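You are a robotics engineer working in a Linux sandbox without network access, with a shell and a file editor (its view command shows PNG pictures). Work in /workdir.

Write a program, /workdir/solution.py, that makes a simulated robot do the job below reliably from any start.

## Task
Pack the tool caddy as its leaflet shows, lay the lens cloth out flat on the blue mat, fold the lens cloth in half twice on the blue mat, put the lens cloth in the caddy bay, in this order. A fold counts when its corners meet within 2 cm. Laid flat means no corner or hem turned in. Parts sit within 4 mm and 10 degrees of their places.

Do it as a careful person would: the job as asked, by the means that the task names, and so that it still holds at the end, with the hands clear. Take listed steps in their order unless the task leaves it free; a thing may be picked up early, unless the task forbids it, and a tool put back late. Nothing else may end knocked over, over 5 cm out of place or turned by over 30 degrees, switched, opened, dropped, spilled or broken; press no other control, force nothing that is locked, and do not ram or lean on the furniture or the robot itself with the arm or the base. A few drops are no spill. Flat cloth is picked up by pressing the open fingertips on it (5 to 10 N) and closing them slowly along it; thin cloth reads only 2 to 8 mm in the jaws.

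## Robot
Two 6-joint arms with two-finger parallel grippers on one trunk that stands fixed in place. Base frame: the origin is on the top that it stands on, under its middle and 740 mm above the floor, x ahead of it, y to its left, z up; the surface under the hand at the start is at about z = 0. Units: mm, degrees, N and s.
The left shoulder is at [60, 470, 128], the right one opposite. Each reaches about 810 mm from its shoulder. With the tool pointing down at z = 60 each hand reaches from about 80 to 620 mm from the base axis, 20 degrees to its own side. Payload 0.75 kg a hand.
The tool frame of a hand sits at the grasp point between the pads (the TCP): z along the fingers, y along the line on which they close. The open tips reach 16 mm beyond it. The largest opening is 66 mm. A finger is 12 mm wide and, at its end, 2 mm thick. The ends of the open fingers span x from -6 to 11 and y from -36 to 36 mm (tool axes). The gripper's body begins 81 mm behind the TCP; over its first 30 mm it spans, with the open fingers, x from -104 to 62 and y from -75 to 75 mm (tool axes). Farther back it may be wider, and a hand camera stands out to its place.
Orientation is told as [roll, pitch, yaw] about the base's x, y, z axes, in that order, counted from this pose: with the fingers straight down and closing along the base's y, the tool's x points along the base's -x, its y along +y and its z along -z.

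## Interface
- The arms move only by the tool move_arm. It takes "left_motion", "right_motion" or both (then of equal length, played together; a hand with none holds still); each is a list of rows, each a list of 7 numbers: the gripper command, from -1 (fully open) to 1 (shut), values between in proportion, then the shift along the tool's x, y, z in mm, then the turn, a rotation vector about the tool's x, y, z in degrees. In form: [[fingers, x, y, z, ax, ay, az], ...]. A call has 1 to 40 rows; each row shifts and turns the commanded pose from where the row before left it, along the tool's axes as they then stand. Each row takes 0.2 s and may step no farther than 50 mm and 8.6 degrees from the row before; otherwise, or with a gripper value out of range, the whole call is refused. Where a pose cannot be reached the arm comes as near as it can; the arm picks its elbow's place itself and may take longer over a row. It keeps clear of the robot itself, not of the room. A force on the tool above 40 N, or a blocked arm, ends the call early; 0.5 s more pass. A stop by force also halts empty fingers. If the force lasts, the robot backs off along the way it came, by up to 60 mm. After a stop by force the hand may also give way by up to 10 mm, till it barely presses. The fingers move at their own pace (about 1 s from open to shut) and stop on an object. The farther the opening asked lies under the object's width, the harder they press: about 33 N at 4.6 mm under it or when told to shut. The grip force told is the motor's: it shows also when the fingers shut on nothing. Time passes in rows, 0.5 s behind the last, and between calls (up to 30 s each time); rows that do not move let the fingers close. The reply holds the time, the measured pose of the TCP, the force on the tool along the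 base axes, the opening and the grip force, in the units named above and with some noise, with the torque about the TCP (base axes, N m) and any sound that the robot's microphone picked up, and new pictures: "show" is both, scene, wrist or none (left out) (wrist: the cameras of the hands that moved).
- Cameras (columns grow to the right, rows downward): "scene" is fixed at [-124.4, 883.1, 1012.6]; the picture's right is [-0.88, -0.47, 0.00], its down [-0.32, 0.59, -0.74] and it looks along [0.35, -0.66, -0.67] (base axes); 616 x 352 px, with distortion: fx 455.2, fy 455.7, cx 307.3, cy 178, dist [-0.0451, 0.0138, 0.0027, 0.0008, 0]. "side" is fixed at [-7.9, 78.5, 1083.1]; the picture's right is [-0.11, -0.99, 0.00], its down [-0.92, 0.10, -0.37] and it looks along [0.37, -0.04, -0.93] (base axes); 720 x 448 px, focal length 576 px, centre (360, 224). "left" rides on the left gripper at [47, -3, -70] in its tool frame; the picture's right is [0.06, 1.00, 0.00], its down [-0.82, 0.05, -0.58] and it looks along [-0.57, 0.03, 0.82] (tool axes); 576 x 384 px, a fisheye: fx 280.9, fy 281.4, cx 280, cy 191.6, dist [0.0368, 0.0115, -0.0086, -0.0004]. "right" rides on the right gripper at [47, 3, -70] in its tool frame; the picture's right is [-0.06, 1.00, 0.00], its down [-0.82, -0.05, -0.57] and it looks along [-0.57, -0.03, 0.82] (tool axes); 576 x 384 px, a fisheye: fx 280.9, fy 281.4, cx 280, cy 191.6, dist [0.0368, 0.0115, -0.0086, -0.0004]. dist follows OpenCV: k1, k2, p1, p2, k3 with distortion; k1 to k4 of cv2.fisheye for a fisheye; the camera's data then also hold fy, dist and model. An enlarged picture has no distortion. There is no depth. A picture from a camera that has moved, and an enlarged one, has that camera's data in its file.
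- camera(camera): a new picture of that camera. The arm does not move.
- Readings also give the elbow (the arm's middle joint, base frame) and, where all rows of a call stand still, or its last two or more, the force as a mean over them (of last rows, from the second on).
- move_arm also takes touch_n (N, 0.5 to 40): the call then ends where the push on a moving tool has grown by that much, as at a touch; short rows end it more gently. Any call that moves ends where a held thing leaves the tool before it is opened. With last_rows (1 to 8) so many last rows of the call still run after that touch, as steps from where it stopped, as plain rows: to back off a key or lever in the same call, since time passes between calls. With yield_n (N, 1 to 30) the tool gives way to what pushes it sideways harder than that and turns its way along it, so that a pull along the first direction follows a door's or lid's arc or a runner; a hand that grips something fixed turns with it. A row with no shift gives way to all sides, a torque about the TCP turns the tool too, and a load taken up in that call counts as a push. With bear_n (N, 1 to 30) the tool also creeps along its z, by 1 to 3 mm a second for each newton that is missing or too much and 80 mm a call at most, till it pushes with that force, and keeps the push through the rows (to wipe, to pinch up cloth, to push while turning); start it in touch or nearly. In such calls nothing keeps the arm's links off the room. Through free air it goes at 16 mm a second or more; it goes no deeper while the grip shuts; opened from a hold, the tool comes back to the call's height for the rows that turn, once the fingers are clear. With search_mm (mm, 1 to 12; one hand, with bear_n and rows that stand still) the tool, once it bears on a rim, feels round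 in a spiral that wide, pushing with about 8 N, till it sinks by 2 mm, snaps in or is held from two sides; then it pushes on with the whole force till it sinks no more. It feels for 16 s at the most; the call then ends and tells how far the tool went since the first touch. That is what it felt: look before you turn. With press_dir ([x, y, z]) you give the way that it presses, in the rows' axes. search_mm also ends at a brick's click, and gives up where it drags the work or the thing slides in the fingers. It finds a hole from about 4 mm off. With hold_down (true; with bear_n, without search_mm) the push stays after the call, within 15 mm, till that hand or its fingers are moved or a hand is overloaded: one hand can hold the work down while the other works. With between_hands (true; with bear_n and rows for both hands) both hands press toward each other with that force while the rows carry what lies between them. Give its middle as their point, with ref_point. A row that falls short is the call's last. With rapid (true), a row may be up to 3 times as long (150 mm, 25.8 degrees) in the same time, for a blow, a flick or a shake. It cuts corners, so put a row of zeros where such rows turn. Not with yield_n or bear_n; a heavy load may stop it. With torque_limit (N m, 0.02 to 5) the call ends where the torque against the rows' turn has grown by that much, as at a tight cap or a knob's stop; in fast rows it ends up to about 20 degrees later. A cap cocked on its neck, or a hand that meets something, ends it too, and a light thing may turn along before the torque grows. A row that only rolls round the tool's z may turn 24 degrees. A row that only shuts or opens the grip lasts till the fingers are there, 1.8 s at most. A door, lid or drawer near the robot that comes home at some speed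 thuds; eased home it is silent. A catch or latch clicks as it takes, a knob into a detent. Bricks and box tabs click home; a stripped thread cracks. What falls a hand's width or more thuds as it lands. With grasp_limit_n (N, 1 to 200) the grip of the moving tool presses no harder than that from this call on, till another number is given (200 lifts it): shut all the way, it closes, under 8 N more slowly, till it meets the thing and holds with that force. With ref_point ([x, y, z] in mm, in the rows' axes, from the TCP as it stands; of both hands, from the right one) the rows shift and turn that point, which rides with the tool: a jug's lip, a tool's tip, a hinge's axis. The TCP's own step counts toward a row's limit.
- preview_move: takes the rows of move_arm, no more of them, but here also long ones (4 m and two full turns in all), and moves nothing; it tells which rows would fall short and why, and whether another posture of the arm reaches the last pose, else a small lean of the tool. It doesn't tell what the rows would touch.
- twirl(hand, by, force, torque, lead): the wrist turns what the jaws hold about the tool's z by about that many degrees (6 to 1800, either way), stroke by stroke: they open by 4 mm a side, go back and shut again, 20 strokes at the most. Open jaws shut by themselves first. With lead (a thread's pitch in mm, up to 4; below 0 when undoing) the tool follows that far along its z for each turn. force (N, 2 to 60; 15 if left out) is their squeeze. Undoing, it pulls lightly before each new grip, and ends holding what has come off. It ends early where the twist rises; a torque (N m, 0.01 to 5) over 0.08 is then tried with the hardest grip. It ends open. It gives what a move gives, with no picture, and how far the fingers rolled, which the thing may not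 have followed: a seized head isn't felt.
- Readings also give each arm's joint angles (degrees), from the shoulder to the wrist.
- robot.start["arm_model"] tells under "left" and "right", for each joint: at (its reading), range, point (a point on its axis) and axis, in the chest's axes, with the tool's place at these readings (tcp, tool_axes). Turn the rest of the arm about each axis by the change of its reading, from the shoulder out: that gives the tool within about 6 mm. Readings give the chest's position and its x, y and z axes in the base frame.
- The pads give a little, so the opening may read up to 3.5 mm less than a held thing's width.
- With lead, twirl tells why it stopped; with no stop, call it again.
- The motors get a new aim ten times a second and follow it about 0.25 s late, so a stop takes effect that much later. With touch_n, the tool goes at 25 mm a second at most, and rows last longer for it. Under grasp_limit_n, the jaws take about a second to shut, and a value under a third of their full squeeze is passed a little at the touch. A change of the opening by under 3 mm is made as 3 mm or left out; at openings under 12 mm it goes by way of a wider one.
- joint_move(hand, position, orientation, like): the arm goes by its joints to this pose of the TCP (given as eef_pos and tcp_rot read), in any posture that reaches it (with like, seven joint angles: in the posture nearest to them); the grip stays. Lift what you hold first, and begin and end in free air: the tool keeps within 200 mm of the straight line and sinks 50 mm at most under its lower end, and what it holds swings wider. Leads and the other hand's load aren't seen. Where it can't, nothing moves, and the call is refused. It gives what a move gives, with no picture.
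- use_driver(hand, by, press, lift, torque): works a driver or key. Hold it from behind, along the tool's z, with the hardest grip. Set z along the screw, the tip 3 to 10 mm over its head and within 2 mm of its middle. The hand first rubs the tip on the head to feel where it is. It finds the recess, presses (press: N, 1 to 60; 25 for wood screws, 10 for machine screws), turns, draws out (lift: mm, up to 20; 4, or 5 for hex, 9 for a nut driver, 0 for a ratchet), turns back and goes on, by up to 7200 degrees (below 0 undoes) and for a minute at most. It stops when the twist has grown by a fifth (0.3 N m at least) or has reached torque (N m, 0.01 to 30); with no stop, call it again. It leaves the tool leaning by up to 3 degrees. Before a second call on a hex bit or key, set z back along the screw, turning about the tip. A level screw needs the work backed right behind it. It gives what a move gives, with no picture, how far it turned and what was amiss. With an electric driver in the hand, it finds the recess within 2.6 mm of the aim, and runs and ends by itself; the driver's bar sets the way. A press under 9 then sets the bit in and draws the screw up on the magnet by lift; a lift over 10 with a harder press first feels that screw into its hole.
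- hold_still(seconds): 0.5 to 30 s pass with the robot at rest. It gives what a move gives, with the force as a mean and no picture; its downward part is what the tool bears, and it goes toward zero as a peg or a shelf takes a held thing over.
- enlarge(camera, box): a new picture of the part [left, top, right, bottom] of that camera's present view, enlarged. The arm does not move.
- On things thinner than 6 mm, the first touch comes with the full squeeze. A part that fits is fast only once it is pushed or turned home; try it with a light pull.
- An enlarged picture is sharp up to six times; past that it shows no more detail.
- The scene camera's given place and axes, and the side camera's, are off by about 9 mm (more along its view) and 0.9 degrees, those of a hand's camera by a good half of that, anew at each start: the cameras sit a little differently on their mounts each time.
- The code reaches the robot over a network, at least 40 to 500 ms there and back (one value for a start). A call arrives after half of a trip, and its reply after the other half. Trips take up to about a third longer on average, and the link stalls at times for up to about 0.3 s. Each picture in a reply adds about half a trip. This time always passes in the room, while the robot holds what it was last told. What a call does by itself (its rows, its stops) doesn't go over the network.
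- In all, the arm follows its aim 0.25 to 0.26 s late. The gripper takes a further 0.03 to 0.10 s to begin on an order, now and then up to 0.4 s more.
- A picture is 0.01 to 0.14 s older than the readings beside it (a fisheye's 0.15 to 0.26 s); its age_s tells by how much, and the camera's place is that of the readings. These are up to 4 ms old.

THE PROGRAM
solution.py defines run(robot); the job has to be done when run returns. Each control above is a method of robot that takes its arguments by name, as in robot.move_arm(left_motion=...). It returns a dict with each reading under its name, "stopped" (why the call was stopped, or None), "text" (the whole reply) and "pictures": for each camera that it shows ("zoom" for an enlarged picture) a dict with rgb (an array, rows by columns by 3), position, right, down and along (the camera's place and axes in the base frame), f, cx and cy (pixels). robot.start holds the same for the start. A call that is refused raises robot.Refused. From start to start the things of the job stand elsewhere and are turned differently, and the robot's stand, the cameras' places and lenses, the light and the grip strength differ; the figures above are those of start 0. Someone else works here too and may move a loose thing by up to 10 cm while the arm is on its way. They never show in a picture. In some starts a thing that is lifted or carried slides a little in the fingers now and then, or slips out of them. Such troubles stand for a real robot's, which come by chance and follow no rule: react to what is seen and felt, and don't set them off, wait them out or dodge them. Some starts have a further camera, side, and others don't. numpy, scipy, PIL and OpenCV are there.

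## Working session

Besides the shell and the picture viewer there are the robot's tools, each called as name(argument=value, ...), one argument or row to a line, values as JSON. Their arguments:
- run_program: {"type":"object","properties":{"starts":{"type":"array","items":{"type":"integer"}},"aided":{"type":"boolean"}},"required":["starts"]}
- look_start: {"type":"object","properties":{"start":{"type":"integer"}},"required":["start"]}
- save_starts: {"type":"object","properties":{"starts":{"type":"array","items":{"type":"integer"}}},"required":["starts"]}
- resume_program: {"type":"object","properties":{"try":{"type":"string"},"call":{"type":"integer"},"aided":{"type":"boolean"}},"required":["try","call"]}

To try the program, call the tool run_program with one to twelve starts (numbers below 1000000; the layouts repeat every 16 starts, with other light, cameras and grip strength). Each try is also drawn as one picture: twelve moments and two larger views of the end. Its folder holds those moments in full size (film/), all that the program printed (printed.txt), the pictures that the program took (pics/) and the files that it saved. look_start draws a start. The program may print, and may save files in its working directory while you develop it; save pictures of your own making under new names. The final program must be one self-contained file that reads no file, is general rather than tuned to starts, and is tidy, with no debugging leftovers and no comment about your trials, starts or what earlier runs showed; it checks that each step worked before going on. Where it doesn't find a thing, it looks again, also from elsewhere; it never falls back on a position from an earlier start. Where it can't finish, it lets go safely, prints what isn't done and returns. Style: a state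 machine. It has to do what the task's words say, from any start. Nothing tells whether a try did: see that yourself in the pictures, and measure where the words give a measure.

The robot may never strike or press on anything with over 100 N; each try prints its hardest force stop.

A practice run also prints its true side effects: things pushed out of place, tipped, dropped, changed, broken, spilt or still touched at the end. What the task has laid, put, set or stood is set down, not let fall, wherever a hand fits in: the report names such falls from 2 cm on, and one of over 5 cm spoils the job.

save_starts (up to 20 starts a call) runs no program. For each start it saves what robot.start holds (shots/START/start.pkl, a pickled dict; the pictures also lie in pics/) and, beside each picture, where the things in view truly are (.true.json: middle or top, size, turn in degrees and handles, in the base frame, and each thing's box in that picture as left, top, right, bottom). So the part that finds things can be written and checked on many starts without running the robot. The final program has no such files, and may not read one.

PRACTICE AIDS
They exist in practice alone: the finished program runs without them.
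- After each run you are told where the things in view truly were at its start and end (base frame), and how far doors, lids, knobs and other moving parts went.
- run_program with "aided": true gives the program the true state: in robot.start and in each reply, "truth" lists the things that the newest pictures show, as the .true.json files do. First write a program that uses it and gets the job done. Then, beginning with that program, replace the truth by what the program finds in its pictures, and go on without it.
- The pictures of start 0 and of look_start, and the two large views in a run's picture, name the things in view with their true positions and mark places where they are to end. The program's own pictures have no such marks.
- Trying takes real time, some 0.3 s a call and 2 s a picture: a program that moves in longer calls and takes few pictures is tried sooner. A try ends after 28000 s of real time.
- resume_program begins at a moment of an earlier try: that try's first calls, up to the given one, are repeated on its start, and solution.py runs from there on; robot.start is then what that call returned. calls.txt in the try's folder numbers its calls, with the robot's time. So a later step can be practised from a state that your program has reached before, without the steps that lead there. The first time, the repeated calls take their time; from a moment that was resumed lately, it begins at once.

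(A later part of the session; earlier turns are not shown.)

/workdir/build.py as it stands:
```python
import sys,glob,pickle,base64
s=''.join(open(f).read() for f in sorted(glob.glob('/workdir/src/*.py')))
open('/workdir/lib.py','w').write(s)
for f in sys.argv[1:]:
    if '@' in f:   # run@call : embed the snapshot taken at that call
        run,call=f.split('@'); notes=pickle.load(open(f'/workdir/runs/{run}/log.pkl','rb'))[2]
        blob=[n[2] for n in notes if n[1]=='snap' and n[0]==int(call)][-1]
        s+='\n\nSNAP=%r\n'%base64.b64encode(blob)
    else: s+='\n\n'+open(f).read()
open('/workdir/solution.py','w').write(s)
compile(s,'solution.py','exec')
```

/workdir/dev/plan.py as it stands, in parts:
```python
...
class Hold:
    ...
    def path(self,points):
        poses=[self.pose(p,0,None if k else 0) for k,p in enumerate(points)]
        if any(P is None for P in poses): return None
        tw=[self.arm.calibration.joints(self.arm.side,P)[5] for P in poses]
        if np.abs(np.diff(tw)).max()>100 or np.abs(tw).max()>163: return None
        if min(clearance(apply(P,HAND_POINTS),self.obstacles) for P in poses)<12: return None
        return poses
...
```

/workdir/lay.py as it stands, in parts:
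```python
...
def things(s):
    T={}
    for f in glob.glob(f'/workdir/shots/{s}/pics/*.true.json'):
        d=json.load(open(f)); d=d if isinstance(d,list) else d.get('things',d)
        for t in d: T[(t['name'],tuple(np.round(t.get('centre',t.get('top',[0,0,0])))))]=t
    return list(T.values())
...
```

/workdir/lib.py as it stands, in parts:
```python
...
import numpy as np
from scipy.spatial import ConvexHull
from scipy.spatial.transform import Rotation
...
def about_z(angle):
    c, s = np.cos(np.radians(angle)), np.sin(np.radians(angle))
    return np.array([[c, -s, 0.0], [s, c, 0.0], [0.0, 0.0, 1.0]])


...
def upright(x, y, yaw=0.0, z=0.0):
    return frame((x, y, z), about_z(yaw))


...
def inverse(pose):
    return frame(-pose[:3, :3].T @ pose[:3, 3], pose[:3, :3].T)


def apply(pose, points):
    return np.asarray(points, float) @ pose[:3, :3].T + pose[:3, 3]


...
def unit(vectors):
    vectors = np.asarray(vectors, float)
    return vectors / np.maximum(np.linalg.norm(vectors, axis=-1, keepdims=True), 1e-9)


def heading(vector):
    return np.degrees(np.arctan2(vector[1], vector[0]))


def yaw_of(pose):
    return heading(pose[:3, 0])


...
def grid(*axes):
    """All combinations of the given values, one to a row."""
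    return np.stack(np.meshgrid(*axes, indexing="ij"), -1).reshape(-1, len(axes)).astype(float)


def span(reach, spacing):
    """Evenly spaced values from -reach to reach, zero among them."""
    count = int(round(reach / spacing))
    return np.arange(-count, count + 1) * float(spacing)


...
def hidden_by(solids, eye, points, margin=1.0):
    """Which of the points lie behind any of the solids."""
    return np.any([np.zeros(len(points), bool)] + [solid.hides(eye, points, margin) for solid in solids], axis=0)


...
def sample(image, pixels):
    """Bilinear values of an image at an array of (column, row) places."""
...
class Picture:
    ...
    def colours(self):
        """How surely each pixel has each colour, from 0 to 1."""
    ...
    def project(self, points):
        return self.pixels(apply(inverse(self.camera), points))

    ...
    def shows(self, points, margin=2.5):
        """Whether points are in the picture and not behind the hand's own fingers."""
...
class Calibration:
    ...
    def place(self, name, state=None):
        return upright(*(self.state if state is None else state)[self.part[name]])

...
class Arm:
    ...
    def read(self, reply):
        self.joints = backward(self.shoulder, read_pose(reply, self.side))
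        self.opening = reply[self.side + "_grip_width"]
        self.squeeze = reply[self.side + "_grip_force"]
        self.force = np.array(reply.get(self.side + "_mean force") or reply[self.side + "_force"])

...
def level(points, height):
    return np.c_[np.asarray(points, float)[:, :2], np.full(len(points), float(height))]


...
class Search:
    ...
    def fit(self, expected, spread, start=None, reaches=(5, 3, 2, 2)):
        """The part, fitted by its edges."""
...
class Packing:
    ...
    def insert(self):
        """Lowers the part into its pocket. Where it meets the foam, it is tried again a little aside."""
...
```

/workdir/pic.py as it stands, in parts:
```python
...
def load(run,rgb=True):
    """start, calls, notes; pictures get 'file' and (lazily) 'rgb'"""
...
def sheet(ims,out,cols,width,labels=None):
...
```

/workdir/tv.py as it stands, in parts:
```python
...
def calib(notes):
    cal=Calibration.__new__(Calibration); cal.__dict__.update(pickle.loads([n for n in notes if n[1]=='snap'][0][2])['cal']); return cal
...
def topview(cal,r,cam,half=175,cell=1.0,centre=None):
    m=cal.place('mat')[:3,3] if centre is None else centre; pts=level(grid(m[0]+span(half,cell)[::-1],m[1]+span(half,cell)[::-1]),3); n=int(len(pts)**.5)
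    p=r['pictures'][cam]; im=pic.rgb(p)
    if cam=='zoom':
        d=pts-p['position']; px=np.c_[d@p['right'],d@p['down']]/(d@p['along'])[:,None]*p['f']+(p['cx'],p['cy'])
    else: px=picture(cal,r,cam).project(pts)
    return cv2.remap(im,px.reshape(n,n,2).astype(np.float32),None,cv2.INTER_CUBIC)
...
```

View /workdir/tmp/a.png

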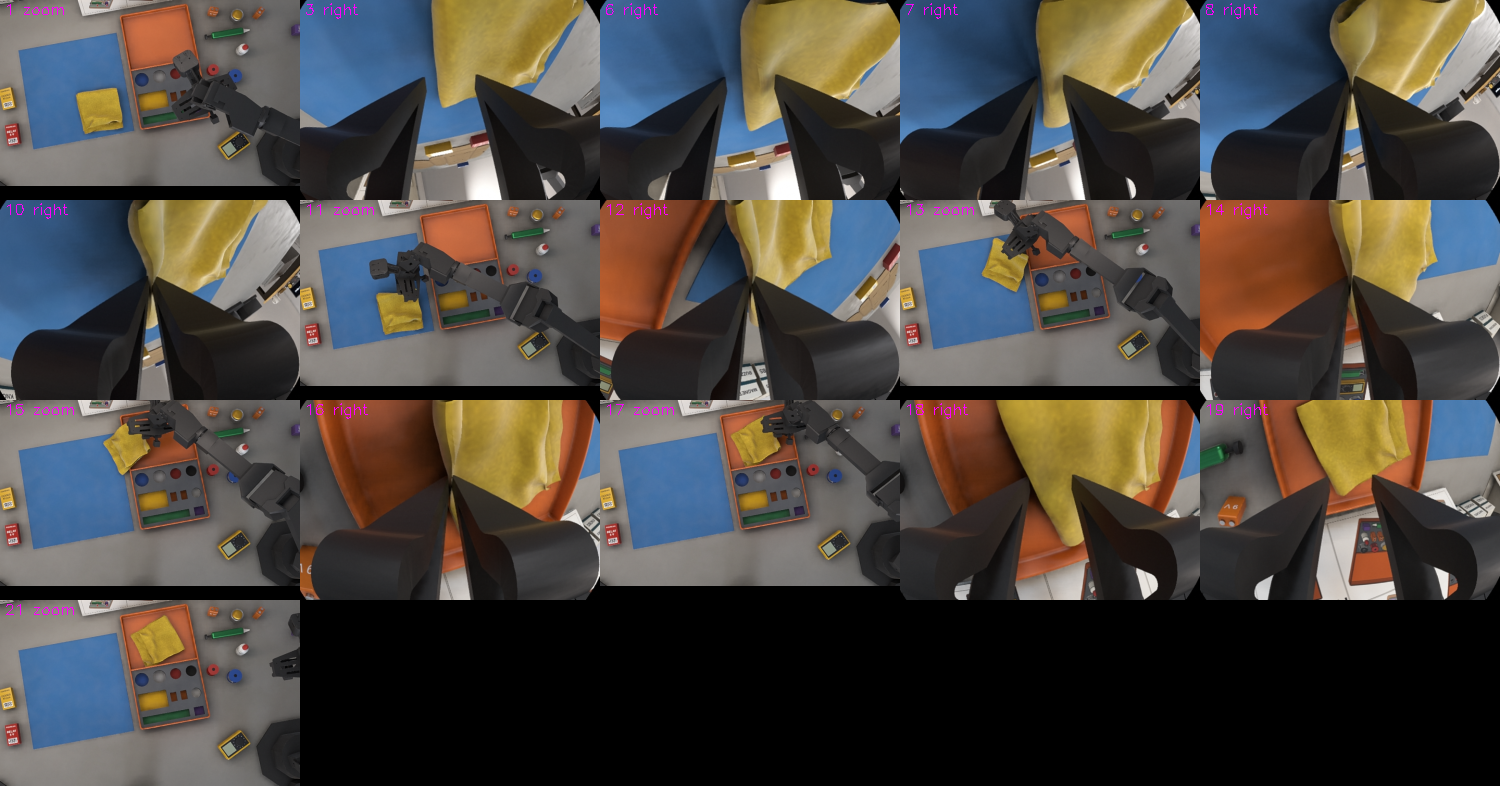

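```bash
cd /workdir; cat > tmp/fans.py <<'E'
import sys,re; sys.path.insert(0,'/workdir')
import pic,tv
from lib import *
ims=[];lab=[]
for s in (0,4,5,11,1,3,7,9):
    t=open(f'runs/017_start{s}/printed.txt').read(); st,calls,notes=pic.load(f'017_start{s}'); cal=tv.calib(notes)
    ms=re.findall(r'\[(\d+)\] (strip|fan|missed) (.*)',t)
    if s in (0,4,5,11): print(s,[m[1]+' '+m[2] for m in ms[:3]])
    for n,tag,_ in ms[:2]:
        ims.append(tv.topview(cal,calls[int(n)-1][2],'zoom',220,1.5)); lab.append(f'{s}:{tag}')
pic.sheet(ims,'tmp/a.png',8,1760,lab)
E
python3 tmp/fans.py
```

```text
0 ['strip 242,139,7 244,60,6 476,60,3 474,81,3 0.25 53', 'fan 369,288,13 256,224,5 425,59,7 443,77,3 0.4 38', 'missed 370,288,11 256,225,5 425,59,6 443,77,3 0.4 37']
4 ['strip 239,141,4 244,36,3 475,55,3 479,98,3 0.39 44', 'fan 372,321,3 257,207,26 441,59,3 450,92,3 0.52 28', 'fan 181,220,2 209,42,5 186,36,8 239,165,3 0.31 51']
5 ['strip 251,181,3 231,74,3 474,73,3 475,91,3 0.36 43', 'fan 398,310,3 299,260,3 420,53,3 446,92,3 0.39 40', 'missed 399,309,3 299,260,3 420,53,3 446,92,3 0.39 40']
11 ['strip 242,110,3 271,28,5 480,72,3 476,99,3 0.26 40', 'fan 364,296,2 272,237,5 414,68,9 442,91,3 0.31 38', 'missed 366,296,1 273,238,5 414,68,9 442,91,3 0.31 39']
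```

View /workdir/tmp/a.png

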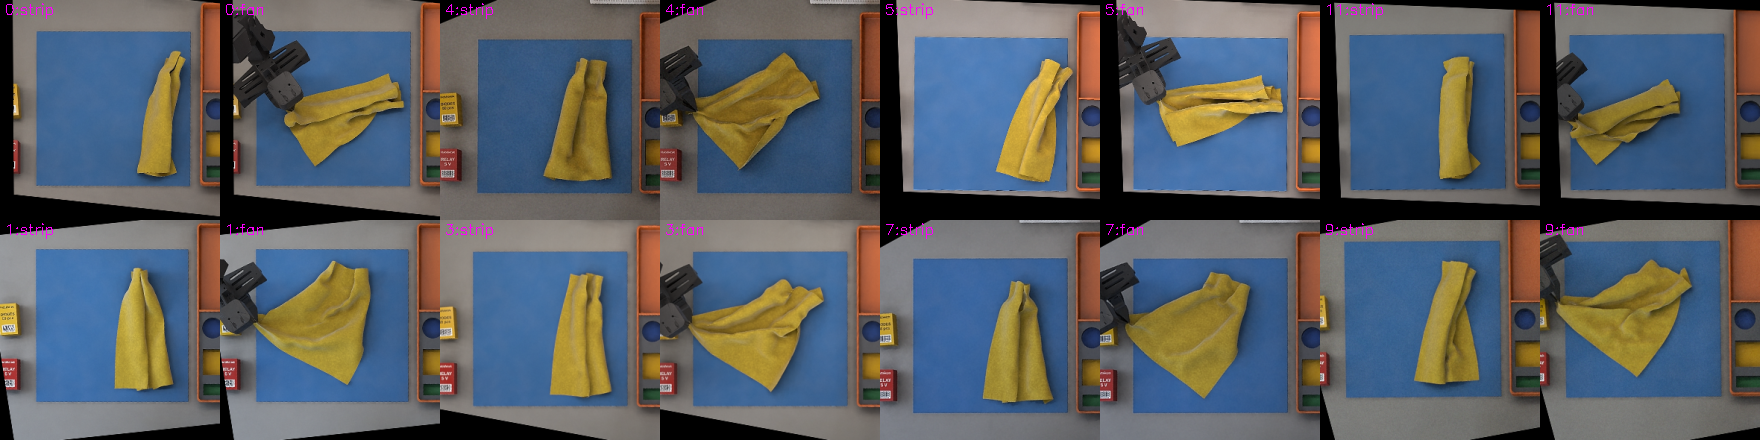

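```bash
cd /workdir
sed -i 's/^from scipy.spatial import ConvexHull/from scipy import ndimage\nfrom scipy.spatial import ConvexHull/' src/a_geometry.py
cat > src/h_outline.py <<'E'


# ---------------------------------------------------------------- seeing the cloth

CLOTH, LAYER = 240.0, 2.0


def fit_rectangle(points, pose, half, give=0.0, doubt=20.0):
    """Pose and half sizes of the rectangle, near a given one, whose sides meet most of the points.

    Its sizes may change by about give, and its turn by about doubt.
    """
    change = np.zeros(5)
    prior = np.diag(1 / np.array([50.0, 50.0, doubt, give + 1e-3, give + 1e-3]) ** 2)
    for scale in (16, 16, 10, 6, 4, 3, 2, 2):
        local = apply(inverse(pose @ upright(*change[:3])), points)[:, :2]
        excess = np.abs(local) - half - change[3:]
        across = np.eye(2)[excess.argmax(1)]
        normals, errors = across * np.sign(local), excess.max(1)
        slopes = np.c_[normals, np.radians(local[:, 0] * normals[:, 1] - local[:, 1] * normals[:, 0]), across]
        weights = 0.1 / (1 + (errors / np.where(errors > 0, 2 * scale, scale)) ** 2) ** 2
        change += np.linalg.solve(prior + slopes.T @ (slopes * weights[:, None]),
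                                  slopes.T @ (weights * errors) - prior @ change)
    return pose @ upright(*change[:3]), half + change[3:]


@dataclass
class Corner:
    pose: np.ndarray        # where the two hems meet, with x along one of them
    side: int               # the other hem runs to the left of that (1) or to the right (-1)
    missing: float          # how far the cloth stays away from that place

    @property
    def point(self):
        return self.pose[:3, 3]

    def inward(self, along, across):
        return apply(self.pose, (along, across * self.side, 0))


class Outline:
    """What the cloth covers round a place, as seen from above in some pictures."""

    def __init__(self, pictures, middle, reach, height, solids=(), cell=1.25):
        self.low, self.cell, self.height = np.asarray(middle[:2]) - reach, cell, height
        ticks = np.arange(0, 2 * reach, cell)
        points = level(self.low + grid(ticks, ticks), height)
        cover = np.full(len(points), np.nan)
        for picture in pictures:
            eye = picture.camera[:3, 3]
            seen = picture.shows(points) & (unit(eye - points)[:, 2] > 0.4) & ~hidden_by(solids, eye, points, 3)
            cover = np.fmin(cover, np.where(seen, sample(picture.colours["yellow"], picture.project(points)), np.nan))
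        cover = cover.reshape(len(ticks), -1)
        unseen = np.isnan(cover)
        nearest = ndimage.distance_transform_edt(unseen, return_distances=False, return_indices=True)
        mask = self._largest(cover[tuple(nearest)] > 0.5, ~unseen)
        self.area = mask.sum() * cell ** 2
        self.depths = (ndimage.distance_transform_edt(mask) - ndimage.distance_transform_edt(~mask)) * cell
        rim = mask & ~ndimage.binary_erosion(mask)
        sure = ndimage.binary_erosion(~unseen, iterations=2)
        self.points = points[(rim & sure).ravel()]
        self.in_view = len(self.points) / max(1, rim.sum())
        self.middle = points[mask.ravel()].mean(0) if mask.any() else points.mean(0)

    @staticmethod
    def _largest(mask, seen):
        """The patch of which most was seen, with the dark lines between its folds closed."""
        mask = cv2.morphologyEx(mask.astype(np.uint8), cv2.MORPH_CLOSE, np.ones((4, 4), np.uint8), anchor=(2, 2))
        labels, count = ndimage.label(mask)
        sizes = np.bincount(labels[seen], minlength=count + 2)[1:]
        return ndimage.binary_fill_holes(labels == sizes.argmax() + 1)

    def depth(self, points):
        """How far inside the outline points lie; below zero outside."""
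        return sample(self.depths.astype(np.float32), ((np.asarray(points)[..., :2] - self.low) / self.cell)[..., ::-1])

    def edge(self, start, way):
        """Where the outline is left on the way out from a point."""
        line = start + np.arange(0, 300, 0.5)[:, None] * way
        return line[(self.depth(line) < 0).argmax()]

    def corner(self, way, side, near=None):
        """The corner from which the cloth spreads along the heading way and to one side of it."""
        points = self.points
        if near is not None:
            points = points[np.linalg.norm(points - near, axis=1) < 60]
        if len(points) < 20:
            return None
        tip = points[(points @ about_z(way + 45 * side)[:, 0]).argmin()]
        to_middle = upright(CLOTH / 2, side * CLOTH / 2)
        square, _ = fit_rectangle(points[np.linalg.norm(points - tip, axis=1) < 50],
                                  upright(*tip[:2], way, self.height) @ to_middle, np.full(2, CLOTH / 2))
        pose = square @ inverse(to_middle)
        return Corner(pose, side, max(0.0, -float(self.depth(pose[:3, 3]))))

    def rectangle(self, half, give=0.0, yaws=span(45, 15)):
        """Pose and half sizes of the rectangle that fits best."""
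        def misfit(fit):
            local = apply(inverse(fit[0]), self.points)[:, :2]
            return np.minimum(np.abs((np.abs(local) - fit[1]).max(1)), 8).mean()

        return min((fit_rectangle(self.points, upright(*self.middle[:2], yaw, self.height), np.array(half), give)
                    for yaw in yaws), key=misfit)
E
cat > tmp/t_out.py <<'E'
import sys,re; sys.path.insert(0,'/workdir')
import pic,tv,lay,time
from lib import *
np.set_printoptions(suppress=True,precision=1,linewidth=200)
for s in (1,2,3,4,5,6,7,9,10,11,12,14):
    st,calls,notes=pic.load(f'018_start{s}'); cal=tv.calib(notes)
    c=[t for t in lay.things(s) if t['name']=='lens cloth'][0]; C=np.array(c['own_corners'],float); m=C.mean(0)
    maty=[t for t in lay.things(s) if t['name']=='blue mat'][0]['top'][1]
    C=apply(cal.place('caddy')@inverse(upright(392,maty-280)),C)
    ps=[tv.picture(cal,calls[n][2],'right') for n in range(26,31) if 'right' in calls[n][2]['pictures']]
    t=time.time(); o=Outline(ps,m,200,1.5); k=o.corner(0,-1)
    print(s,len(ps),round(o.area),round(o.in_view,2),(k.point-C[0])[:2],round(yaw_of(k.pose)),round(heading(C[3]-C[0])),round(k.missing,1),round(time.time()-t,1))
E
python3 build.py; python3 tmp/t_out.py
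```

```text
1 4 25125 1.0 [0.3 0.7] 2 2 0.9 0.4
2 4 25219 1.0 [0.9 1.1] -4 -4 1.3 0.3
3 5 24745 1.0 [1.  0.7] 7 5 1.1 0.4
4 5 25073 1.0 [0.2 0.6] 2 1 1.6 0.5
5 5 25080 1.0 [ 0.9 -0.7] -2 -3 1.7 0.5
6 4 25284 1.0 [0.6 0.4] 1 0 1.1 0.5
7 5 25383 1.0 [ 0.8 -0.3] -3 -5 1.1 0.5
9 5 24645 1.0 [ 1.1 -0.4] 9 8 1.2 0.5
10 4 25436 1.0 [1.1 0.3] 1 2 2.1 0.4
11 5 25181 1.0 [0.  2.3] 1 -1 2.6 0.5
12 5 25458 1.0 [0.5 1.5] 4 4 0.9 0.4
14 5 24762 1.0 [-0.4 -0.4] -6 -9 1.4 0.4
```

```bash
cd /workdir; python3 - <<'E'
import lay,numpy as np
for s in (1,3,0):
    T=lay.things(s); my=[t for t in T if t['name']=='blue mat'][0]['top'][1]
    print(s,my,[(t['name'][:14],[int(v) for v in np.subtract(t.get('centre') or t.get('top'),(0,my,0))],[int(v) for v in t.get('size',())]) for t in T if t['name'] not in lay.PARTS and (t.get('centre') or t.get('top'))])
E
```

```text
1 90.0 [('lens cloth', [302, -673, 9], []), ('blue mat', [370, 0, 2], [310, 310]), ('caddy bay', [482, -280, 7], [200, 164]), ('brown mailer r', [401, 362, 2], []), ('brown mailer r', [320, 353, 2], []), ('brown mailer r', [485, 372, 2], [])]
3 140.0 [('lens cloth', [330, -663, 12], []), ('blue mat', [370, 0, 2], [310, 310]), ('caddy bay', [482, -280, 7], [200, 164]), ('brown mailer r', [401, 362, 2], []), ('brown mailer r', [320, 320, 2], []), ('brown mailer r', [320, 353, 2], [])]
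0 190.0 [('lens cloth', [325, -630, 11], []), ('blue mat', [370, 0, 2], [310, 310]), ('caddy bay', [482, -280, 7], [200, 164]), ('diode box', [380, 205, 11], [36, 62, 21]), ('brown mailer r', [320, 288, 2], []), ('brown mailer r', [402, 361, 2], [])]
```

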